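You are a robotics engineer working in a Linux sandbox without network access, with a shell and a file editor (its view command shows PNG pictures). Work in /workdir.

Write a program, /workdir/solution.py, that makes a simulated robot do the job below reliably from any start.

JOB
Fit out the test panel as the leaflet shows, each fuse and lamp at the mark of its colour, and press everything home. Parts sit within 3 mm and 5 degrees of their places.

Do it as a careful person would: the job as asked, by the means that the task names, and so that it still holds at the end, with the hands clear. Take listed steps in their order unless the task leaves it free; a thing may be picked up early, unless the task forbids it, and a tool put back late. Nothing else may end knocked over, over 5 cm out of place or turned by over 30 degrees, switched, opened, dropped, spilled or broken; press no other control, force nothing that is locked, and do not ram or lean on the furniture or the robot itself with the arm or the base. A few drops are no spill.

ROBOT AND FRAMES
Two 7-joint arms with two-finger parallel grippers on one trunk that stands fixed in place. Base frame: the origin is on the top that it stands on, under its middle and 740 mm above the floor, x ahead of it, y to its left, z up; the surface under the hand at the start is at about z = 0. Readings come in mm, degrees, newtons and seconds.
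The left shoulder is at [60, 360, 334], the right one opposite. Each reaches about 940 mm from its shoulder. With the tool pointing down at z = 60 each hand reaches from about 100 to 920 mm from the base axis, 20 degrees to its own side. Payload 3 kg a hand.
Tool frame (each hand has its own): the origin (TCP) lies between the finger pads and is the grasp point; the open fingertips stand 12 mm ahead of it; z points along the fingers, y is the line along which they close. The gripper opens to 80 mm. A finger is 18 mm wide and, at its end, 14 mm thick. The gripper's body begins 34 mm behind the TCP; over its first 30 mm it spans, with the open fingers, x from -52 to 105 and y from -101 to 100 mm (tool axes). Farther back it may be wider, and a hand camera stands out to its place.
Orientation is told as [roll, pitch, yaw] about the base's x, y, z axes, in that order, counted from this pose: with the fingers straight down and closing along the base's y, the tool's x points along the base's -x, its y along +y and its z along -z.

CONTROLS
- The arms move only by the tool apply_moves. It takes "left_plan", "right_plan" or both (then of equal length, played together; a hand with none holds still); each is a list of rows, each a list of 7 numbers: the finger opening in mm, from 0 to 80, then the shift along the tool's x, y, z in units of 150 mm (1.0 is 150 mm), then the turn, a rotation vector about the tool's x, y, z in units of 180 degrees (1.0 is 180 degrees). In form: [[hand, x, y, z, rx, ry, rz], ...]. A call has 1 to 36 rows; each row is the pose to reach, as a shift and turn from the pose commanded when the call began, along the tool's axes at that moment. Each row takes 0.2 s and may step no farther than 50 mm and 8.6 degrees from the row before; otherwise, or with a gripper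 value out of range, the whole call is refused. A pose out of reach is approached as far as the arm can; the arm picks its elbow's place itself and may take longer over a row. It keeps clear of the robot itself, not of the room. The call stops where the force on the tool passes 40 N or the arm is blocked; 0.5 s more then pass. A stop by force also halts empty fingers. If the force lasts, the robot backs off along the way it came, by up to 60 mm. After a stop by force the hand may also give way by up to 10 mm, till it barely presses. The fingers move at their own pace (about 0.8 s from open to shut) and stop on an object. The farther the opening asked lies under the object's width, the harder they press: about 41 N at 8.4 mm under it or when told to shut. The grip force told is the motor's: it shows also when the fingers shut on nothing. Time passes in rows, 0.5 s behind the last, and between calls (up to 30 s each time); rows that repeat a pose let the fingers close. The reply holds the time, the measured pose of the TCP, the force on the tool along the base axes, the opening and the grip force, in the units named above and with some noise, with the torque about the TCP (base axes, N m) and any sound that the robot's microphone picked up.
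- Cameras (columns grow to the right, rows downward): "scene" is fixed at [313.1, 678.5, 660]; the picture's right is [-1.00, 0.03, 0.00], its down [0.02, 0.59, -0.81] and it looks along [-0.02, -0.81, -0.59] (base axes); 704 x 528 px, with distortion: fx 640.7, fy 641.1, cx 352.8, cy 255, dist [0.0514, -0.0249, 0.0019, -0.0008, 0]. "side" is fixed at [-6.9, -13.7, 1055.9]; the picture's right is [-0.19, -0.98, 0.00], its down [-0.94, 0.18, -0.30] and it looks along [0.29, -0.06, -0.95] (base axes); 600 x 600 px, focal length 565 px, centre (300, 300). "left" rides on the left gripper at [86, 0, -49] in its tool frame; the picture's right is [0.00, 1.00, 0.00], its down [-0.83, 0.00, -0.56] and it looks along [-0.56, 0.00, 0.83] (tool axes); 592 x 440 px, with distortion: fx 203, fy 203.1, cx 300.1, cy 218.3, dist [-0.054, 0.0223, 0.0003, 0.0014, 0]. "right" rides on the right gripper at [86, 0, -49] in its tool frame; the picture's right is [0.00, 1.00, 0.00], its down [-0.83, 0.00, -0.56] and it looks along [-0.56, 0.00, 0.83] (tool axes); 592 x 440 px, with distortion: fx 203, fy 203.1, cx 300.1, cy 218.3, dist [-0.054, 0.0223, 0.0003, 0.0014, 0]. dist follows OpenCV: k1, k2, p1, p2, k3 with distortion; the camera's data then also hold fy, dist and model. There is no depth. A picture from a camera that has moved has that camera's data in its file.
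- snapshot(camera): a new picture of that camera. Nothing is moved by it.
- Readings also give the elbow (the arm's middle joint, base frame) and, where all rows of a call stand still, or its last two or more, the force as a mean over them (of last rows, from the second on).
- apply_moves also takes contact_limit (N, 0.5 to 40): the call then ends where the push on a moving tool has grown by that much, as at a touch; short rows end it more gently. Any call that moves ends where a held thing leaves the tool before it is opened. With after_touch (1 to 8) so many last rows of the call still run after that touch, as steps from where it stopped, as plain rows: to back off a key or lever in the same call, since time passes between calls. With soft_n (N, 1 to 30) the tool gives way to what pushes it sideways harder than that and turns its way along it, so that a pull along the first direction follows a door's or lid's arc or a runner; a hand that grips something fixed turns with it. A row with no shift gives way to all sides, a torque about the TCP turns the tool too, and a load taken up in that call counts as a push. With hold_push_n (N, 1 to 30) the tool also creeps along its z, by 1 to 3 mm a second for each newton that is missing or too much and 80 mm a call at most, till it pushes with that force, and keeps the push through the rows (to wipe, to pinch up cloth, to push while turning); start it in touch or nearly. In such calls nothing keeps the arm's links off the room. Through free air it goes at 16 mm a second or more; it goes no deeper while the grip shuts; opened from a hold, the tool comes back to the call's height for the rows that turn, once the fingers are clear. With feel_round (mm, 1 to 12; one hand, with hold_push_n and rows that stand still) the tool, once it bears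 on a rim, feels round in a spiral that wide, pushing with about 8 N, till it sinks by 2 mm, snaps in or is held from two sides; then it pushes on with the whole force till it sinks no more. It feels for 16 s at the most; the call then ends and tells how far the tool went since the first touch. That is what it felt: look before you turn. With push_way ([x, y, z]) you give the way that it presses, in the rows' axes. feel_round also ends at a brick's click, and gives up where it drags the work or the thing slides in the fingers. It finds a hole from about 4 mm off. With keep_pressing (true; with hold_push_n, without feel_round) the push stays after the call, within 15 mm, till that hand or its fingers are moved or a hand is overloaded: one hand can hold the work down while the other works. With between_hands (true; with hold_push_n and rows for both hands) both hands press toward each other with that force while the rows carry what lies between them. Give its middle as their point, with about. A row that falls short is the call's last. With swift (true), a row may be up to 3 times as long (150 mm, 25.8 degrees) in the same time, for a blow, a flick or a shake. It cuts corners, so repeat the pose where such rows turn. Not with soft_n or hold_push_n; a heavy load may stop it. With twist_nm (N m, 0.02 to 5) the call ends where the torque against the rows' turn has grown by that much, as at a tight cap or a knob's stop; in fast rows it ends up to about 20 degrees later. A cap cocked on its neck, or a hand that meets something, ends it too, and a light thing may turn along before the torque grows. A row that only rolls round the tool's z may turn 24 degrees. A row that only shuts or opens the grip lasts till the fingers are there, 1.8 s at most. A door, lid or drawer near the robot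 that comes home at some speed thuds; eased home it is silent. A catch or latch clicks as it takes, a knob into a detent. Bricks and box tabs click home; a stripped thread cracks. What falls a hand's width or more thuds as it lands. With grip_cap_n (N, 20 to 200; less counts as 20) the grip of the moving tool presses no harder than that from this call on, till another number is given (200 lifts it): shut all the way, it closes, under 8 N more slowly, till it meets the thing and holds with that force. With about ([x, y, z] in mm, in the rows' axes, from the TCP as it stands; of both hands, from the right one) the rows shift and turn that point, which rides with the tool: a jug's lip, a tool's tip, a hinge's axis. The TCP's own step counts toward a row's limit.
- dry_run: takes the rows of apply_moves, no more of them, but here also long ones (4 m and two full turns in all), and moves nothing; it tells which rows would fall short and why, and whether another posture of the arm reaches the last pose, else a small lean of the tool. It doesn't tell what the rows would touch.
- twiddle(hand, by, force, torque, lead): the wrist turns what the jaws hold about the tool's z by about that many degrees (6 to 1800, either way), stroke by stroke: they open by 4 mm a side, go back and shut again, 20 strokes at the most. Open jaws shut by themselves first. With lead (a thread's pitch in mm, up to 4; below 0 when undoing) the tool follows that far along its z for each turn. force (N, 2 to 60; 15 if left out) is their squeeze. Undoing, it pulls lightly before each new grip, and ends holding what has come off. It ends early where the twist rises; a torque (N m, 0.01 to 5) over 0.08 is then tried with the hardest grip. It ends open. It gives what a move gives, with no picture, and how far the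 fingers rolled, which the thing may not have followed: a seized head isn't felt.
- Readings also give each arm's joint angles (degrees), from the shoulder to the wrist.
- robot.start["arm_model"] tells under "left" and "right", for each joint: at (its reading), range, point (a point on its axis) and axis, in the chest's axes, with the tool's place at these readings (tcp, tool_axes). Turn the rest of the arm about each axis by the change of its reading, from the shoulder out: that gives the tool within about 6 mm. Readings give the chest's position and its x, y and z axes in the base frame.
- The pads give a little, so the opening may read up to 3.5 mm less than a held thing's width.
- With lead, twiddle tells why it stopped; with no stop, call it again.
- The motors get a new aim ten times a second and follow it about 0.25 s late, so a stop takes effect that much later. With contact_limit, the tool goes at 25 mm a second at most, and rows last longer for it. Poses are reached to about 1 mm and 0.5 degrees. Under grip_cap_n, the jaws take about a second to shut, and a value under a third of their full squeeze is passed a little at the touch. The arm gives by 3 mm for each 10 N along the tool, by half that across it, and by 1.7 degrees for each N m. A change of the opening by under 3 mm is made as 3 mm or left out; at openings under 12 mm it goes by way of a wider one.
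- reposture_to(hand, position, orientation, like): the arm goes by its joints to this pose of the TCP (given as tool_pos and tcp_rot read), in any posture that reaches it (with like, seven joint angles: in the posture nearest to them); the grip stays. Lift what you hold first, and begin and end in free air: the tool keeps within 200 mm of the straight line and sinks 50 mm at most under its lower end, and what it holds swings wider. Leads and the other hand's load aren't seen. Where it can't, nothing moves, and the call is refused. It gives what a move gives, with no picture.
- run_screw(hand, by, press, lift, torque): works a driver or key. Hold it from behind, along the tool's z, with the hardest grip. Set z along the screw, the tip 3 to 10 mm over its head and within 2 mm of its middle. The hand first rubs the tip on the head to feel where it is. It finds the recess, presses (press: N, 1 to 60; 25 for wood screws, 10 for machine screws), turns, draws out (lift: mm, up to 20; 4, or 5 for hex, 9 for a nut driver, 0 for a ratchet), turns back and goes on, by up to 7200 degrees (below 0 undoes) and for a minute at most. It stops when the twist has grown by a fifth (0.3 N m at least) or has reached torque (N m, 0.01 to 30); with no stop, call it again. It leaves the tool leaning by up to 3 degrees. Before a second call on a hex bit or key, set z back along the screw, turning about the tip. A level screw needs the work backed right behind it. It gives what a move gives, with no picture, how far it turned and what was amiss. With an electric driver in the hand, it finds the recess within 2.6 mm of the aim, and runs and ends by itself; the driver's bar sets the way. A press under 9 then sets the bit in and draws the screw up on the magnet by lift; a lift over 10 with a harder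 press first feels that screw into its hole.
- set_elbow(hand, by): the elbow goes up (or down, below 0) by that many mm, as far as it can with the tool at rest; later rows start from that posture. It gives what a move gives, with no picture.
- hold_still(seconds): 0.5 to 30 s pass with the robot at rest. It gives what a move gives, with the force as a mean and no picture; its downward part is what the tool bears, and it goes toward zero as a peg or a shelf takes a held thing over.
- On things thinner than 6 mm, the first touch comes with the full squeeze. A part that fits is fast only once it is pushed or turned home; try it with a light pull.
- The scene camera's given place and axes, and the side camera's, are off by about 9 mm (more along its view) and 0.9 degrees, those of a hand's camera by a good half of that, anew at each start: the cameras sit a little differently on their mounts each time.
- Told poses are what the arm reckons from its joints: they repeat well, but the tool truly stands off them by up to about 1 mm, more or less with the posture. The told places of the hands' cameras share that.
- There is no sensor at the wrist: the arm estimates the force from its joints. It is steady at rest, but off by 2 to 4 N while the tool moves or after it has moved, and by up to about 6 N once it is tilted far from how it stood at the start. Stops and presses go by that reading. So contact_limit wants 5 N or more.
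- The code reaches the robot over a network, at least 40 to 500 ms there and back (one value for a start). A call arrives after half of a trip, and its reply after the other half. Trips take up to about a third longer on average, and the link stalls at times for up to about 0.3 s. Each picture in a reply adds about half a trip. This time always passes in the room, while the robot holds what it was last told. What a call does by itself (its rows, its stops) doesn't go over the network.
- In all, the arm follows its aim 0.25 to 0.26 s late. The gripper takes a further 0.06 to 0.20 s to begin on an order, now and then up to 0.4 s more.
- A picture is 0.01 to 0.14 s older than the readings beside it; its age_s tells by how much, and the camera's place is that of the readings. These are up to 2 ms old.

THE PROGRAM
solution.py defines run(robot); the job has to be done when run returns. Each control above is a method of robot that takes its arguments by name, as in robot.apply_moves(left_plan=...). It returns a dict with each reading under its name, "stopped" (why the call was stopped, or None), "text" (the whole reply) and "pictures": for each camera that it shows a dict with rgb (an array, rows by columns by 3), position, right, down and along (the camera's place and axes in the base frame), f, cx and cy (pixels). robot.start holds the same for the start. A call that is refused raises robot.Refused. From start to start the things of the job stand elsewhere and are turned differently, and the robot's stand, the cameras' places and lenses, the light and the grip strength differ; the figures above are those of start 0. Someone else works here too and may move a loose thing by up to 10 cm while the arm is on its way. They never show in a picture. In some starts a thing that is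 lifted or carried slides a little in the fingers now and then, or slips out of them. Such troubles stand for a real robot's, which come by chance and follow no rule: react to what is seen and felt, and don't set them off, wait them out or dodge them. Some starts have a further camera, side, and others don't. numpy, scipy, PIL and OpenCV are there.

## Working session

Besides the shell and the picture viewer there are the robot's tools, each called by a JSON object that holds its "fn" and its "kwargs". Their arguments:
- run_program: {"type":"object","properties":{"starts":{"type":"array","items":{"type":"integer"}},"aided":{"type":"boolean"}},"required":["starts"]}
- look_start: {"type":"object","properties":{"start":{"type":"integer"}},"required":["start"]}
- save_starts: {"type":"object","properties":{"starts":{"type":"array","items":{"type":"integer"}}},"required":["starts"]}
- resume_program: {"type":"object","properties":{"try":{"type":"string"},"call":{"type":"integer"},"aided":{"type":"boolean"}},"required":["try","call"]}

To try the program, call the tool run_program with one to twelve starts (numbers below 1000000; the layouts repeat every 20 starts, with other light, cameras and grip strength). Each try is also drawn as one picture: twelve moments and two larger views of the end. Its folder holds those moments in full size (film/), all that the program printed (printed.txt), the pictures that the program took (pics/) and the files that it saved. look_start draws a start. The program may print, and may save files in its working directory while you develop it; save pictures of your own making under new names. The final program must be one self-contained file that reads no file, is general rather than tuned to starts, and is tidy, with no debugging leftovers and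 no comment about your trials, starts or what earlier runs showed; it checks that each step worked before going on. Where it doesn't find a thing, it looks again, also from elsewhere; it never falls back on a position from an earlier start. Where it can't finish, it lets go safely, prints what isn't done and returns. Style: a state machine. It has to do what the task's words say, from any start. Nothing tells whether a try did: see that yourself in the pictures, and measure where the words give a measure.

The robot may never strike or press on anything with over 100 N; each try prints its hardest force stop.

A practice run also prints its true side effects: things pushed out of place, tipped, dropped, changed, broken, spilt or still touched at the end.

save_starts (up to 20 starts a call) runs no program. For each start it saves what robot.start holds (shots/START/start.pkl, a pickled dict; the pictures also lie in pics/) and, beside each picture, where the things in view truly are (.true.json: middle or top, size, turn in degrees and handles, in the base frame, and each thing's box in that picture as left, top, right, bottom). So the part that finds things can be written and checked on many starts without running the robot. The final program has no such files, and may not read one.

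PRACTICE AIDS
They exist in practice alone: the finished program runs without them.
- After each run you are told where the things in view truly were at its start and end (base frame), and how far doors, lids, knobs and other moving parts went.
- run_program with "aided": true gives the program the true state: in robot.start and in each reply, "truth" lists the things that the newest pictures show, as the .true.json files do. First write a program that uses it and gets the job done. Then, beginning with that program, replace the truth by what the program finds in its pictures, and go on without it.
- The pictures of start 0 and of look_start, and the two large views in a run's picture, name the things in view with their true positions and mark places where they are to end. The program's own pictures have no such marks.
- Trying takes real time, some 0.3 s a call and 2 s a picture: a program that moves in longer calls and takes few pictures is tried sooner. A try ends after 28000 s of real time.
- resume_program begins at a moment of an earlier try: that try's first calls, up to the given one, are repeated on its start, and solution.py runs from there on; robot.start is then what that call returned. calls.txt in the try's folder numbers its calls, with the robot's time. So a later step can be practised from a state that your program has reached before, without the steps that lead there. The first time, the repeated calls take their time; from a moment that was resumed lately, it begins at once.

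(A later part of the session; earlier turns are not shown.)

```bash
        """Lowers the part to just over its socket, measuring both in the same pictures."""
        arm = self.arm
        for _ in range(6):
            view = arm.look()
            if trouble := self.grip_trouble(view):
                return trouble
            if not self.measure_panel(view, self.load(view.tool)):
                return State.FIND_PANEL_AGAIN
            hover = shifted(self.goal_tool(), z=self.part.kind.entry + 5)
            miss = (hover - arm.aim)[:3, 3]
            there = norm(miss[:2]) < 1.5 and abs(miss[2]) < 3
            if not there and (norm(miss[:2]) > 2 or miss[2] > 0):
                arm.feel(shifted(hover, z=max(0, -miss[2])))
            if arm.feel(hover) and there:
                break
            if arm.stopped and arm.opening > 5:
                arm.rise(8)
        return State.PRESS

    def press(self):
        """Pushes the part in until it is at its depth and, if it is of that sort, has clicked."""
        arm, kind = self.arm, self.part.kind
        arm.clicks = 0
        self.seatings += 1
        arm.feel(shifted(self.goal_tool(), z=-1), step=2.5, limit=6)
        for attempt in range(3):
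            if arm.opening < 5:
                return State.DROPPED
            arm.push_down(min(kind.push + 3 * attempt, 30), 14, soft_n=3)
            _, above, _ = self.off_seat(self.load(arm.pose))
            arm.ease()
            if above < 1 and (arm.clicks or not kind.clicks or attempt):
                return State.RELEASE
            if above > 2 and not arm.clicks and attempt < 2:
                arm.rise(3)
                arm.push_down(kind.push, 3, feel_round=3)
        if arm.clicks or self.seatings >= 3:
            return State.RELEASE
        if arm.feel(shifted(self.goal_tool(), z=kind.entry + 8), limit=12) or arm.opening < 5:
            return State.ALIGN
        return State.RELEASE

    def release(self):
        self.part.body, self.part.level = self.let_go(), False
        return State.VERIFY

    def verify(self):
        part, view = self.part, self.arm.look()
        self.measure_panel(view, part.body)
        home = Body(part.kind.solids, self.goal())
        body, support = fit_pose([view], home, (0.4, 0.4, 2, 1, 3, 2), self.others(), (3, 2, 1.5))
        beside, above, turn = self.off_seat(body)
        part.home = support > 0.45 and beside < 2.5 and above < 2.5 and turn < 4.5
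        if part.home:
            part.body = home
        return State.NEXT_PART if part.home else State.PLAN

    # ------------------------------------------------------------ states: mending and ending

    def lower_until_it_rests(self):
        """Sets the held part down on what is under it, and notes it there."""
        arm = self.arm
        relief = Relief(self.obstacles())
        load = self.load(arm.aim).points
        arm.feel(shifted(arm.aim, z=-8 - relief.gap(load, 0)), step=3, limit=6)
        self.failed.clear()
        self.put_on_record(self.part, self.let_go())

    def set_down(self):
        """Ends a detour: the part is left on the board, to be taken anew."""
        arm = self.arm
        for height in (15, None):
            if trouble := self.grip_trouble(arm.look()):
                return trouble
            if height:
                arm.feel(shifted(self.goal_tool(), z=height))
        self.lower_until_it_rests()
        return State.PLAN

    def put_back(self):
        """Takes a part that is not held well back to where it came from."""
        failed = list(self.failed)
        self.travel(self.part.body.pose @ self.route.grip)
        if self.arm.opening < 5:
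            return State.DROPPED
        self.lower_until_it_rests()
        self.failed = failed
        return State.PLAN

    def dropped(self):
        self.lost_near = self.arm.pose[:3, 3]
        self.held = self.part.body = None
        self.part.not_at.clear()
        self.failed.clear()
        self.arm.rise(40)
        return State.PLAN

    def finish(self):
        """Sets down what is held, clears the hand, and says what is not done."""
        if self.held is not None:
            self.arm.rise(10)
            self.lower_until_it_rests()
        self.park()
        missing = [part.kind.name for part in self.parts if not part.home]
        if missing or not self.parts:
            print('Not done:', ', '.join(missing) or 'no part was fitted')
        else:
            print('All parts are fitted and pressed home.')
        return State.DONE


def run(robot):
    Job(robot).run()
EOF
python - <<'EOF'
s=open('/workdir/dev/harness.py').read()
a=s.index("wrap(Job,'follow'"); b=s.index("wrap(Job,'calibrate_camera'")
s=s[:a]+'''_sight=sighting
def sighting(*a,**k):
    r=_sight(*a,**k); NOW['score']=r[0]; return r
wrap(Job,'follow',lambda s,r,v:log('   follow',r,six(s.part.body.pose),'score',NOW['score'],'level',s.part.level))
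wrap(Job,'measure_held',lambda s,r,v:log('   held',r,six(frame(yaw=-tool_angles(v.tool)[0])@shifted(v.tool,*-v.tool[:3,3])@s.held)))
wrap(Job,'measure_panel',lambda s,r,v,p:log('   panel',r,six(s.panel.pose)[[0,1,2,5]],'seat',s.seat()[:3,3]))
wrap(Job,'off_seat',lambda s,r,b:log('   off_seat',np.array(r),'sup',NOW['sup']))
wrap(Job,'put_on_record',lambda s,r,p,b:log('   found',p.kind.name,b.middle,'tilt',round(tilt_of(b.pose)),'head',round(heading(b.pose[:3,2 if tilt_of(b.pose)>45 else 0])),p.level))
wrap(Job,'lose',lambda s,r,p:(log('   lose',p.kind.name,NOW['score']),PATH[-1].append(('','LOSE'+p.kind.name[-4:]))))
_route=find_route
def find_route(arms,kind,body,goals,*a):
    n=NOW['n']; r=_route(arms,kind,body,goals,*a)
    log('   route',len(goals),'dry',NOW['n']-n,r and (r.arm.side,r.width,tool6(body.pose@r.grip),tool6(r.goal@r.grip))); return r
'''+s[b:]
s=s.replace("' '.join(n[:4] for _,n in p)[:300]","' '.join(n if n[0]=='L' else n[:4] for _,n in p).replace('plan appr gras lift carr','PAGLC').replace('alig pres rele veri','APRV')[:300]")
s=s.replace("elif name=='dry_run': log('     dry',r['text'][:150].replace('\\n',' '))","elif name=='dry_run': log('     dry',r['text'][:100].replace('\\n',' '))")
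s=s.replace("return dict(panel=j.panel.pose,","return dict(board=j.board.pose,holders=[(k,h.pose) for h in j.holders for k,p in enumerate(j.parts) if p.kind.holder is h.solids],panel=j.panel.pose,")
open('/workdir/dev/harness.py','w').write(s)
s=open('/workdir/dev/r.py').read()
s=s.replace("j.holders=[]","j.holders=[Body(j.parts[k].kind.holder,p) for k,p in s.get('holders',[])]; j.board=Body([BOARD],s.get('board',s['panel'])); j.lost_near=None; j.failed=[]")
open('/workdir/dev/r.py','w').write(s)
s=open('/workdir/dev/lg.sh').read().replace('grep -v -E "cpu|dry"','grep -v -E "^ +(cpu|dry)"').replace('s/\\.00//"','s/\\.00//; s/np.float64//g; s/array//g"')
open('/workdir/dev/lg.sh','w').write(s)
EOF
cat > dev/u6.py <<'EOF'
exec(open('dev/r.py').read())
S={}
for run in sys.argv[1:]:
    L=logof(run)
    for i in tags(run):
        st=L[i][0].split()[-1]
        if st not in('approach','grasp','lift','align','verify'): continue
        j,v=restore(run,i); p=j.part; name=p.kind.name.split()[-1][:5] if 'cap' not in p.kind.name else p.kind.name[:5]
        if st in('approach','grasp'):
            if not p.level: continue
            r=[sighting(p.kind,p.body,[v],j.others(),3 if st=='approach' else .7,False)[0]]
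            if st=='approach':
                j.lose=lambda q:print('LOSE',run,i,q.kind.name,sighting(q.kind,q.body,[v],j.others(q),3,False)[0]); j.check_neighbours(v)
        elif st=='verify':
            j.measure_panel(v,p.body); home=Body(p.kind.solids,j.seat()@frame(yaw=round(heading((inv(j.seat())@p.body.pose)[:3,0])/15)*15))
            b,sup=fit_pose([v],home,(.4,.4,2,1,3,2),j.others(),(3,2,1.5)); r=[sup,*j.off_seat(b)]
        else:
            if st=='align' and L[i-1][0].endswith('align'): continue
            st='held'; b,sup=fit_pose([v],j.load(v.tool),(.1,1,2,.2,.3,.4),(),(2.5,1.5),frame(v.tool[:3,3],tool_angles(v.tool)[0])); c=Contrast(b.solids,[v],())(b,[v])[0]; r=[(c+2*sup)/3]
        S.setdefault((st,name),[]).append(r)
for k,t in sorted(S.items()):
    t=np.array(t); print(*k,len(t),t.min(0),np.median(t,0),t.max(0))
EOF
dev/build.sh; time python dev/u6.py 012_start1 012_start8 012_start9
```

```text
1544 solution.py
approach big c 4 [0.42] [0.53] [0.6]
approach cover 11 [0.82] [0.87] [0.93]
approach fuse 10 [0.8] [0.81] [0.83]
approach knob 4 [0.8] [0.9] [0.92]
approach lamp 10 [0.77] [0.81] [0.88]
approach relay 6 [0.9] [0.93] [0.94]
approach small 4 [0.65] [0.71] [0.73]
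grasp big c 3 [0.55] [0.55] [0.59]
grasp cover 9 [0.59] [0.67] [0.72]
grasp fuse 9 [0.55] [0.73] [0.85]
grasp knob 3 [0.81] [0.88] [0.95]
grasp lamp 9 [0.65] [0.8] [0.86]
grasp relay 6 [0.82] [0.86] [0.91]
grasp small 3 [0.46] [0.51] [0.59]
held big c 6 [0.52] [0.63] [0.71]
held cover 21 [0.3] [0.59] [0.66]
held fuse 18 [0.56] [0.64] [0.74]
held knob 6 [0.68] [0.78] [0.88]
held lamp 18 [0.67] [0.81] [0.93]
held relay 11 [0.12] [0.84] [0.88]
held small 8 [0.56] [0.65] [0.78]
verify big c 3 [ 0.73  0.21 -0.45  0.37] [ 0.75  0.26 -0.16  0.41] [0.77 0.29 0.15 0.62]
verify cover 9 [0.77 0.13 0.38 0.2 ] [0.82 0.33 0.67 0.36] [0.87 0.77 1.12 0.82]
verify fuse 9 [ 0.87  0.09 -0.53  0.32] [ 1.    0.22 -0.17  0.67] [1.   0.47 0.34 1.52]
verify knob 3 [ 0.91  0.15 -0.19  0.37] [1.   0.3  0.1  1.22] [1.   0.51 1.01 1.68]
verify lamp 9 [0.97 0.1  0.33 0.11] [1.   0.29 0.75 1.1 ] [1.   0.4  0.93 2.33]
verify relay 4 [ 0.96  0.12 -0.85  0.3 ] [ 0.98  0.37 -0.31  0.51] [ 0.98  0.63 -0.06  3.14]
verify small 5 [ 0.74  0.11 -0.2   0.39] [0.75 0.32 0.47 0.78] [0.81 0.4  0.67 0.97]
real	0m19.553s
user	0m19.036s
sys	0m0.648s
```

```bash
cd /workdir; ls; ls runs src dev; wc -l src/*.py solution.py
```

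```text
dev
pics
runs
shots
solution.py
src
start0
dev:
ba.py
base.py
base2.py
build.sh
cal0.pkl
cal10.pkl
e1.py
e2.py
e3.py
e4.py
e5.py
e6.py
e7.py
e8.py
ef.py
harness.py
k2.py
kin.py
lg.sh
m1.py
r.py
show.py
t.py
t1.py
t2.py
t3.py
t4.py
t5.py
t6.py
u1.py
u2.py
u3.py
u4.py
u5.py
u6.py
v1.py
v2.py
vt.py
x1.py
x2.py

runs:
002_start5
003_start0
004_start0
005_start0
006_start0
007_start0
008_start1
009_start2
009_start3
009_start4
009_start5
009_start6
009_start7
010_start0
010_start10
010_start11
010_start18
010_start3
010_start7
010_start8
010_start9
011_start1
012_start1
012_start7
012_start8
012_start9
013_start8
014_start8

src:
a_geom.py
b_models.py
c_view.py
d_find.py
e_arm.py
f_job.py
   158 src/a_geom.py
   120 src/b_models.py
   223 src/c_view.py
   163 src/d_find.py
   182 src/e_arm.py
   622 src/f_job.py
  1544 solution.py
  3012 total
```

```bash
cd /workdir; cat src/f_job.py
```

```text
# ---------------------------------------------------------------- the job

@dataclass(eq=False)
class Part:
    kind: Kind
    seat: np.ndarray        # its home in the panel's frame
    body: Body = None       # where it is; None while it is missing
    level: bool = False     # it rests squarely on a floor of known height
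    home: bool = False
    tries: int = 0
    not_at: list = field(default_factory=list)      # places where a close look did not show it


def parts_list(marks):
    """The parts in the order of the leaflet's steps."""
    columns = list(zip(COLUMNS, marks))[::-1]
    places = [(FUSES[colour], FUSE_X, y) for y, colour in columns]
    places += [(COVER, FUSE_X, y) for y, _ in columns]
    places += [(LAMPS[colour], LAMP_X, y) for y, colour in columns]
    places += [(SMALL_CAN, CAN_X, ROWS[1]), (BIG_CAN, CAN_X, ROWS[0]), (KNOB, *KNOB_AT)]
    places += [(RELAY, RELAY_X, y) for y in ROWS]
    return [Part(kind, frame((x, y, kind.seated))) for kind, x, y in places]


class State(Enum):
    SURVEY = auto()
    NEXT_PART = auto()
    SEARCH = auto()
    PLAN = auto()
    APPROACH = auto()
    GRASP = auto()
    LIFT = auto()
    CARRY = auto()
    ALIGN = auto()
    PRESS = auto()
    RELEASE = auto()
    VERIFY = auto()
    SET_DOWN = auto()
    PUT_BACK = auto()
    DROPPED = auto()
    FIND_PANEL_AGAIN = auto()
    FINISH = auto()
    DONE = auto()


SEEN = 0.45             # least score of a sighting
MOST_TRIES = 30
REST = (370, 420)
LOOKOUTS = ([(340, 160), (380, 300), (340, 440)],
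            [(450, 20), (280, 20), (280, 230), (450, 230), (450, 560), (280, 560)])
CALIBRATION_ANGLES = ((0, 15), (-40, 15), (0, 0), (40, 15), (0, 35))


class Job:
    """The state machine. Each state is the method of its name and returns the next state."""

    def __init__(self, robot):
        self.robot = robot
        self.arms = [Arm(robot, side) for side in ('left', 'right')]
        self.panel = self.board = None
        self.parts, self.holders = [], []
        self.part = self.route = None
        self.homeward = False   # the route ends in the part's socket
        self.held = None        # the pose of the part in the tool frame, while it is in the fingers
        self.lost_near = None   # where a part has just gone missing
        self.failed = []        # picks of the part in work that went wrong
        self.seatings = 0

    def run(self):
        state = State.SURVEY
        while state is not State.DONE:
            try:
                state = getattr(self, state.name.lower())()
            except self.robot.Refused as refusal:
                print(f'A call was refused: {refusal}')
                state = State.DONE if state is State.FINISH else State.FINISH

    # ------------------------------------------------------------ what is known

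    def others(self, but=None):
        """The panel's fittings and all parts but the one in work, or but the given one."""
        return [self.panel] + [part.body for part in self.parts if part.body and part is not (but or self.part)]

    def floors(self):
        return [self.board, Body([PLATE], self.panel.pose)]

    def obstacles(self):
        """The things to keep off; beyond the board's far edge the leaflet's slope counts as solid."""
        far = self.board.points[:, 0].max()
        slope = [box(far + 525 + 0.55 * z, 0, 0, z + 20, 1000, 1700) for z in range(0, 260, 20)]
        return self.floors() + self.others() + self.holders + [Body(slope, np.eye(4))]

    def load(self, tool):
        """The held part, with the tool at this pose."""
        return Body(self.part.kind.solids, tool @ self.held)

    def seat(self):
        return self.panel.pose @ self.part.seat

    def goal(self):
        """Where the held part is to go; a socket is taken where it was last seen."""
        if not self.homeward:
            return self.route.goal
        turn = heading((inv(self.seat()) @ self.route.goal)[:3, 0])
        return self.seat() @ frame(yaw=15 * round(turn / 15))

    def goal_tool(self):
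        return self.goal() @ inv(self.held)

    def off_seat(self, body):
        """How far a part is beside its home and above it, and by how many degrees it is turned."""
        local = inv(self.seat()) @ body.pose
        shift = placed(local, body.solids[0].middle) - body.solids[0].middle
        period = self.part.kind.period
        turn = abs(wrapped(heading(local[:3, 0]), period)) if period else 0
        return norm(shift[:2]), shift[2], max(tilt_of(local), turn)

    def move_panel(self, pose):
        for part in self.parts:
            if part.home:
                part.body.pose = pose @ inv(self.panel.pose) @ part.body.pose
        self.panel = Body(self.panel.solids, pose)

    def put_on_record(self, part, body):
        """Notes where a part is; if it rests squarely on a floor, its height and tilt are taken from that."""
        kind = part.kind
        if not kind.period:
            tilt = tilt_of(body.pose)
            body = Body(body.solids, frame(body.pose[:3, 3], heading(body.pose[:3, 2]) if tilt > 7 else 0, tilt))
        part.body, part.level = body, False
        ground = Relief(self.floors()).under(body.middle)
        for stance, raised in product(kind.stances, (kind.raised, 0)):
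            axis = 0 if abs(stance[2, 0]) < 0.5 else 2
            yaw = heading(body.pose[:3, axis]) - heading(stance[:3, axis])
            level = Body(body.solids, frame((0, 0, ground + raised), yaw) @ stance)
            level.pose = shifted(level.pose, *(body.middle - level.middle)[:2])
            if norm(turn_between(level.pose, body.pose)) < 7 and abs(level.middle[2] - body.middle[2]) < 2.5:
                part.body, part.level = level, True
                return

    def lose(self, part):
        part.not_at.append(part.body.middle)
        self.lost_near, part.body = part.body.middle, None

    def free_spots(self):
        """Places on the board to set a part down at, as (cost, point); the roomier, the cheaper."""
        top = self.board.points[:, 2].max()
        relief = Relief(self.obstacles())
        half = np.ptp(BOARD.points[:, :2], axis=0) / 2 - 35
        grid = [BOARD.middle + (x, y, 0) for x, y in product(*map(np.linspace, -half, half, (9, 25)))]
        grid = placed(self.board.pose, grid) * (1, 1, 0) + (0, 0, top)
        room = sum(relief.under(grid, margin) < top + 1 for margin in range(10, 101, 10))
        costs = np.where(room > 3, 6 * (10 - room) + 0.04 * norm(grid - self.part.body.middle, axis=1), np.inf)
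        spots = []
        while len(spots) < 14 and costs.min() < np.inf:
            spots.append((costs.min(), grid[costs.argmin()]))
            costs[norm(grid - spots[-1][1], axis=1) < 50] = np.inf
        return spots

    def goal_choices(self):
        """Lists of goals, as (cost, pose), each with whether it is the home. The later lists are detours:
        to stand a fallen part up, or first to bring it to where, and turn it so that, this can be done."""
        kind, body = self.part.kind, self.part.body
        tilt = tilt_of(body.pose)
        if tilt < 45 and kind.period:
            yield True, [(0, self.seat() @ frame(yaw=yaw)) for yaw in range(0, 360, kind.period)]
        elif tilt < 45:
            yield True, [(0.1 * abs(yaw), self.seat() @ frame(yaw=yaw)) for yaw in ROUND]
        spots = self.free_spots()
        if tilt < 135:
            yield False, [(cost + 0.3 * abs(wrapped(yaw, kind.period or 15)), frame(spot, yaw))
                          for (cost, spot), yaw in product(spots, ROUND)]
        lying = [stance for stance in kind.stances if 45 < tilt_of(stance) < 135]
        if tilt < 135:
            lying = sorted(lying, key=lambda stance: -stance[2, :3] @ body.pose[2, :3])[:1]
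        if tilt >= 45:
            yield False, [(cost + 0.3 * abs(yaw) + 100 * (norm(spot - body.middle) < 40),
                           frame(spot, 180 + yaw - heading(stance[:3, 2])) @ stance)
                          for (cost, spot), stance, yaw in product(spots, lying, range(-90, 91, 15))]

    # ------------------------------------------------------------ moving about

    def use(self, arm):
        """Makes an arm the working one, after parking the other."""
        if arm is not self.arm:
            self.park()
            self.arm = arm

    def park(self):
        self.go(self.arm.lookout(REST[0], self.arm.sign * REST[1]))

    def travel(self, target, rise_only=False):
        """Goes to above a pose, high enough to clear all that is known, with room for a load to slide."""
        arm, part = self.arm, self.part
        height, bodies = target[2, 3], []
        if self.panel:
            bodies = self.obstacles() + ([part.body] if part and part.body and self.held is None else [])
        relief = Relief(bodies)
        for pose in [arm.aim] + tool_path(arm.aim, target, int(norm((target - arm.aim)[:3, 3]) / 15) + 16):
            height = max(height, pose[2, 3] + 12 - relief.gap(hand_at(pose, max(arm.asked, arm.opening)), 10))
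            if self.held is not None:
                height = max(height, pose[2, 3] + 26 - relief.gap(self.load(pose).points, 25))
        if height > arm.aim[2, 3] + 3 and not arm.move(shifted(arm.aim, z=height - arm.aim[2, 3]), step=30):
            return False
        return rise_only or arm.move(shifted(target, z=height - target[2, 3]))

    def go(self, target):
        return self.travel(target) and (self.arm.pose[2, 3] < target[2, 3] + 5 or self.arm.move(target))

    def let_go(self):
        arm = self.arm
        body, self.held = self.load(arm.pose), None
        arm.set_fingers(arm.opening + SPARE_AT_PLACE)
        arm.rise(35)
        return body

    def look_around(self, stations):
        """Pictures of both hands, each from these stations on its own side."""
        views = []
        for arm in sorted(self.arms, key=lambda arm: arm is not self.arm):
            self.use(arm)
            arm.asked = 80
            for x, y in stations:
                self.go(arm.lookout(x, arm.sign * y))
                views.append(arm.look())
        return views

    def look_over(self, point, height):
        """Pictures of the working hand from three sides of a point."""
        views = []
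        for x, y in ((40, -60), (90, 0), (40, 60)):
            self.go(self.arm.lookout(np.clip(point[0] + x, 290, 470), point[1] + y, height))
            views.append(self.arm.look())
        return views

    # ------------------------------------------------------------ looking

    def spot_missing(self, views, area, fallen):
        """Searches the pictures for all missing parts, between the lowest and the highest (x, y) of the area."""
        floor, sightings = Relief(self.floors()), []
        missing = [part for part in self.parts if not part.body]
        known = [self.panel] + [part.body for part in self.parts if part.body]
        for kind in dict.fromkeys(part.kind for part in missing):
            stances = kind.stances if fallen else [frame((0, 0, kind.raised))]
            not_at = [point for part in missing if part.kind is kind for point in part.not_at]
            for score, body in find_part(kind, views, stances, area, floor.under, known):
                if score > SEEN:
                    sightings.append((score - 0.1 * sum(norm(body.middle - point) < 8 for point in not_at), kind, body))
        for _, kind, body in sorted(sightings, key=lambda entry: -entry[0]):
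            part = next((part for part in missing if part.kind is kind and not part.body), None)
            if part and all(norm(body.middle - other.body.middle) > 18 for other in self.parts if other.body):
                self.put_on_record(part, body)

    def check_neighbours(self, view):
        """Counts as missing the waiting parts that this picture should show well, but does not."""
        for part in self.parts:
            if part.body and not part.home and part is not self.part:
                others = self.others(but=part)
                points = part.body.points
                if norm(part.body.middle - view.pose[:3, 3]) < 260 and view.shows(points, others[1:]).mean() > 0.9:
                    score, body = sighting(part.kind, part.body, [view], others, 3, loose=False)
                    if score < 0.7 * SEEN or norm(body.middle - part.body.middle) > 6:
                        self.lose(part)

    def follow(self, views, slack):
        """Finds the part in work again in close pictures; tells how far it was off, or None if it is not there."""
        part, others = self.part, self.others()
        before = part.body
        score, body = sighting(part.kind, before, views, others, slack, loose=len(views) > 1)
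        if score < 0.7 and slack > 1:
            stance = shifted(before.pose, *-before.pose[:2, 3])
            area = (before.middle[:2] - 120, before.middle[:2] + 120)
            for rival, elsewhere in find_part(part.kind, views, [stance], area, lambda points: 0, others)[:1]:
                if rival > score + 0.08:
                    score, body = rival, elsewhere
        if score < (SEEN if slack > 1 else 0.7 * SEEN):
            return None
        part.body = body
        return norm(body.middle - before.middle)

    def measure_held(self, view):
        """Measures how the part sits in the fingers now; tells whether the picture bears that out.

        A slide straight down is tried first; only if that fits badly may the part have shifted and swung too.
        """
        solids, expected = self.part.kind.solids, view.tool @ self.held
        contrast = Contrast(solids, [view], ())
        pivot = frame(view.tool[:3, 3], tool_angles(view.tool)[0])

        def best_of(guesses, spread):
            fits = []
            for slide, swing in guesses:
                guess = Body(solids, nudged(expected, np.array([0, 0, -slide, 0, swing, 0.0]), pivot))
                body, support = fit_pose([view], guess, spread, (), (2.5, 1.5), pivot)
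                fits.append(((contrast(body, [view])[0] + 2 * support) / 3 - 0.04 * bool(slide or swing), body))
            return max(fits, key=lambda fit: fit[0])

        score, body = best_of(product(range(-6, 25, 2), [0]), (0.1, 1, 2, 0.2, 0.3, 0.4))
        if score < 0.7:
            loose_score, loose = best_of(product(range(-6, 25, 6), range(-40, 41, 8)), (2, 1, 2, 1, 5, 1))
            if loose_score > score + 0.1:
                score, body = loose_score, loose
        if score > 0.7 * SEEN:
            self.held = inv(view.tool) @ body.pose
        return score > 0.7 * SEEN

    def measure_panel(self, view, part):
        """Corrects the panel's place by its fittings around the socket in work; tells whether they are there."""
        blockers, fits = self.others()[1:] + [part], []
        for x, y in product((0, -2.5, 2.5), repeat=2):
            guess = Body(self.panel.solids, shifted(self.panel.pose, x, y))
            panel, support = fit_pose([view], guess, (1.5, 1.5, 0.15, 0.01, 0.01, 0.3), blockers,
                                      pivot=frame(self.seat()[:3, 3]), within=130)
            fits.append((support - 0.03 * bool(x or y), panel))
        support, panel = max(fits, key=lambda fit: fit[0])
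        if support > 0.55:
            self.move_panel(panel.pose)
        return support > 0.4

    def calibrate_camera(self, arm):
        self.use(arm)
        for distance in (175, 200):
            views = []
            for yaw, pitch in CALIBRATION_ANGLES:
                tool = tool_frame(self.panel.pose[:3, 3], yaw, pitch)
                aim = arm.camera.seat[:3, 3] + distance * np.array([-0.25, 0, 0.97])
                self.go(tool @ frame(-aim))
                views.append(arm.look())
            panel, support = calibrate(arm.camera, views, self.panel)
            if support > 0.65:
                self.move_panel(frame(panel.pose[:3, 3], heading(panel.pose[:3, 0])))
                return True
        return False

    def board_area(self, margin):
        corners = self.board.points[:, :2]
        return corners.min(0) - margin, corners.max(0) + (min(margin, 20), margin)

    # ------------------------------------------------------------ states: finding things

    def survey(self):
        """Finds the panel, calibrates both hand cameras on it, and finds the parts."""
        for arm in self.arms:
            arm.rise(max(0, 280 - arm.pose[2, 3]))
            arm.move(arm.lookout(REST[0], arm.sign * REST[1], arm.pose[2, 3]))
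        views, found = [], None
        for stations in LOOKOUTS:
            views += self.look_around(stations)
            for arm in self.arms:
                pixels = np.vstack([view.rgb.reshape(-1, 3) for view in views if view.camera is arm.camera])
                arm.camera.white = pixels[pixels[:, 2] >= np.percentile(pixels[:, 2], 97)].mean(0)
            if found := find_panel(views):
                break
        if not found:
            print('The panel was not found.')
            return State.FINISH
        panel, marks = found
        self.panel = Body(panel.solids, frame((*panel.pose[:2, 3], PANEL_TOP), heading(panel.pose[:3, 0])))
        self.board = Body([BOARD], self.panel.pose)
        self.parts = parts_list(marks)
        for arm in sorted(self.arms, key=lambda arm: arm is not self.arm):
            if not self.calibrate_camera(arm):
                print(f'The {arm.side} camera could not be calibrated.')
                return State.FINISH
        for view in views:
            view.maps.clear()
        self.board.pose = self.panel.pose
        self.spot_missing(views, self.board_area(0), fallen=False)
        self.holders = [Body(part.kind.holder, part.body.pose)
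                        for part in self.parts if part.level and part.kind.holder]
        return State.NEXT_PART

    def next_part(self):
        self.part = next((part for part in self.parts if not part.home), None)
        self.failed.clear()
        return State.PLAN if self.part else State.FINISH

    def search(self):
        """Looks for missing parts: near where one was lost, then from more and more places."""
        near, self.lost_near = self.lost_near, None
        if near is not None:
            self.use(min(self.arms, key=lambda arm: norm(near[:2] - arm.shoulder) - 250 * (arm is self.arm)))
            self.arm.asked = 80
            views = self.look_over(near, 170)
            self.check_neighbours(views[1])
            self.lost_near = None
            self.spot_missing(views, (near[:2] - 170, near[:2] + 170), fallen=True)
        for stations, margin in zip(LOOKOUTS, (100, 300)):
            if not all(part.body for part in self.parts):
                self.spot_missing(self.look_around(stations), self.board_area(margin), fallen=True)
        if self.part.body:
            return State.PLAN
        print(f'The {self.part.kind.name} was not found.')
        return State.FINISH

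    def find_panel_again(self):
        """The panel is not where it was: finds it from above, with the part still in hand."""
        self.part.tries += 1
        back = inv(self.panel.pose)
        fitted = [Body(part.kind.solids, back @ part.body.pose) for part in self.parts if part.home]
        found = find_panel(self.look_over(placed(self.panel.pose, (MARK_X, COLUMNS[1], 0)), 220), fitted)
        if found:
            pose = found[0].pose
            self.move_panel(frame((*pose[:2, 3], self.panel.pose[2, 3]), heading(pose[:3, 0])))
        if self.arm.opening < 5:
            return State.DROPPED
        return State.CARRY if self.part.tries < MOST_TRIES else State.PUT_BACK

    # ------------------------------------------------------------ states: taking a part

    def plan(self):
        part = self.part
        part.tries += 1
        if part.tries > MOST_TRIES:
            return State.FINISH
        if not part.body or self.lost_near is not None:
            return State.SEARCH
        relief = Relief(self.obstacles())
        for self.homeward, goals in self.goal_choices():
            self.route = goals and find_route(self.arms, part.kind, part.body, goals, relief, self.failed)
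            if self.route:
                self.use(self.route.arm)
                return State.APPROACH
        print(f'No way was found to take the {part.kind.name}.')
        return State.FINISH

    def pick_failed(self):
        self.failed.append((self.arm, self.part.body.pose @ self.route.grip))
        return State.PLAN

    def approach(self):
        """Hovers over the part and looks, until it is seen where the hand expects it."""
        arm, part = self.arm, self.part
        planned = part.body
        arm.asked = min(self.route.width + SPARE_AT_PICK, 80)
        for _ in range(12):
            pick = part.body.pose @ self.route.grip
            yaw, pitch, _ = tool_angles(pick)
            hover = tool_frame(pick[:3, 3] + (0, 0, 30), yaw, max(pitch, 5))
            views = []
            for side in (0,) if part.level else (-25, 25):
                self.travel(hover @ frame((0, side, 0)))
                views.append(arm.look())
            off = self.follow(views, slack=3)
            self.check_neighbours(views[0])
            if off is None:
                self.lose(part)
            if self.lost_near is not None:
                return State.PLAN
            if norm(part.body.middle - planned.middle) > 5 or norm(turn_between(part.body.pose, planned.pose)) > 6:
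                self.put_on_record(part, part.body)
                return State.PLAN
            if off < 1.5:
                return State.GRASP
        return State.PLAN

    def grasp(self):
        arm, part, route = self.arm, self.part, self.route
        target = part.body.pose @ route.grip
        if not self.travel(shifted(target, z=30)):
            return self.pick_failed()
        height = arm.aim[2, 3]
        arrived = arm.feel(target, limit=10)
        off = self.follow([arm.look()], slack=0.7) if arrived else None
        if off is not None and off < 2:
            arm.set_fingers(0)
            if -4 < arm.opening - route.width < 2.5:
                self.held = inv(arm.pose) @ part.body.pose
                self.held[1, 3] -= placed(self.held, part.body.solids[0].middle)[1]
                self.seatings = 0
                beside, above, turn = self.off_seat(part.body)
                started = self.homeward and beside < 2 and above < part.kind.entry and turn < 8
                return State.PRESS if started else State.LIFT
            arm.set_fingers(route.width + SPARE_AT_PICK)
        arm.rise(height - arm.aim[2, 3])
        return self.pick_failed()

    def lift(self):
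        arm = self.arm
        if not arm.feel(shifted(arm.aim, z=18), step=4.5, limit=9) and arm.stopped and arm.opening > 5:
            beside, above, _ = self.off_seat(self.load(arm.pose))
            if self.homeward and beside < 5 and above < self.part.kind.entry:
                return State.PRESS
        if arm.opening > 5:
            self.travel(self.goal_tool(), rise_only=True)
        return self.grip_trouble(arm.look()) or State.CARRY

    def grip_trouble(self, view):
        """The state to go on with if the part is no longer held in a known way; else None."""
        if self.arm.opening < 5:
            return State.DROPPED
        return None if self.measure_held(view) else State.PUT_BACK

    def carry(self):
        arm = self.arm
        for _ in range(3):
            if self.travel(shifted(self.goal_tool(), z=self.part.kind.entry)):
                return State.ALIGN if self.homeward else State.SET_DOWN
            if trouble := self.grip_trouble(arm.look()):
                return trouble
        self.pick_failed()
        return State.PUT_BACK

    # ------------------------------------------------------------ states: fitting it

    def align(self):
        """Lowers the part to just over its socket, measuring both in the same pictures."""
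        arm = self.arm
        for _ in range(6):
            view = arm.look()
            if trouble := self.grip_trouble(view):
                return trouble
            if not self.measure_panel(view, self.load(view.tool)):
                return State.FIND_PANEL_AGAIN
            hover = shifted(self.goal_tool(), z=self.part.kind.entry + 5)
            miss = (hover - arm.aim)[:3, 3]
            there = norm(miss[:2]) < 1.5 and abs(miss[2]) < 3
            if not there and (norm(miss[:2]) > 2 or miss[2] > 0):
                arm.feel(shifted(hover, z=max(0, -miss[2])))
            if arm.feel(hover) and there:
                break
            if arm.stopped and arm.opening > 5:
                arm.rise(8)
        return State.PRESS

    def press(self):
        """Pushes the part in until it is at its depth and, if it is of that sort, has clicked."""
        arm, kind = self.arm, self.part.kind
        arm.clicks = 0
        self.seatings += 1
        arm.feel(shifted(self.goal_tool(), z=-1), step=2.5, limit=6)
        for attempt in range(3):
            if arm.opening < 5:
                return State.DROPPED
            arm.push_down(min(kind.push + 3 * attempt, 30), 14, soft_n=3)
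            _, above, _ = self.off_seat(self.load(arm.pose))
            arm.ease()
            if above < 1 and (arm.clicks or not kind.clicks or attempt):
                return State.RELEASE
            if above > 2 and not arm.clicks and attempt < 2:
                arm.rise(3)
                arm.push_down(kind.push, 3, feel_round=3)
        if arm.clicks or self.seatings >= 3:
            return State.RELEASE
        if arm.feel(shifted(self.goal_tool(), z=kind.entry + 8), limit=12) or arm.opening < 5:
            return State.ALIGN
        return State.RELEASE

    def release(self):
        self.part.body, self.part.level = self.let_go(), False
        return State.VERIFY

    def verify(self):
        part, view = self.part, self.arm.look()
        self.measure_panel(view, part.body)
        home = Body(part.kind.solids, self.goal())
        body, support = fit_pose([view], home, (0.4, 0.4, 2, 1, 3, 2), self.others(), (3, 2, 1.5))
        beside, above, turn = self.off_seat(body)
        part.home = support > 0.45 and beside < 2.5 and above < 2.5 and turn < 4.5
        if part.home:
            part.body = home
        return State.NEXT_PART if part.home else State.PLAN

    # ------------------------------------------------------------ states: mending and ending

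    def lower_until_it_rests(self):
        """Sets the held part down on what is under it, and notes it there."""
        arm = self.arm
        relief = Relief(self.obstacles())
        load = self.load(arm.aim).points
        arm.feel(shifted(arm.aim, z=-8 - relief.gap(load, 0)), step=3, limit=6)
        self.failed.clear()
        self.put_on_record(self.part, self.let_go())

    def set_down(self):
        """Ends a detour: the part is left on the board, to be taken anew."""
        arm = self.arm
        for height in (15, None):
            if trouble := self.grip_trouble(arm.look()):
                return trouble
            if height:
                arm.feel(shifted(self.goal_tool(), z=height))
        self.lower_until_it_rests()
        return State.PLAN

    def put_back(self):
        """Takes a part that is not held well back to where it came from."""
        failed = list(self.failed)
        self.travel(self.part.body.pose @ self.route.grip)
        if self.arm.opening < 5:
            return State.DROPPED
        self.lower_until_it_rests()
        self.failed = failed
        return State.PLAN

    def dropped(self):
        self.lost_near = self.arm.pose[:3, 3]
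        self.held = self.part.body = None
        self.part.not_at.clear()
        self.failed.clear()
        self.arm.rise(40)
        return State.PLAN

    def finish(self):
        """Sets down what is held, clears the hand, and says what is not done."""
        if self.held is not None:
            self.arm.rise(10)
            self.lower_until_it_rests()
        self.park()
        missing = [part.kind.name for part in self.parts if not part.home]
        if missing or not self.parts:
            print('Not done:', ', '.join(missing) or 'no part was fitted')
        else:
            print('All parts are fitted and pressed home.')
        return State.DONE


def run(robot):
    Job(robot).run()
```

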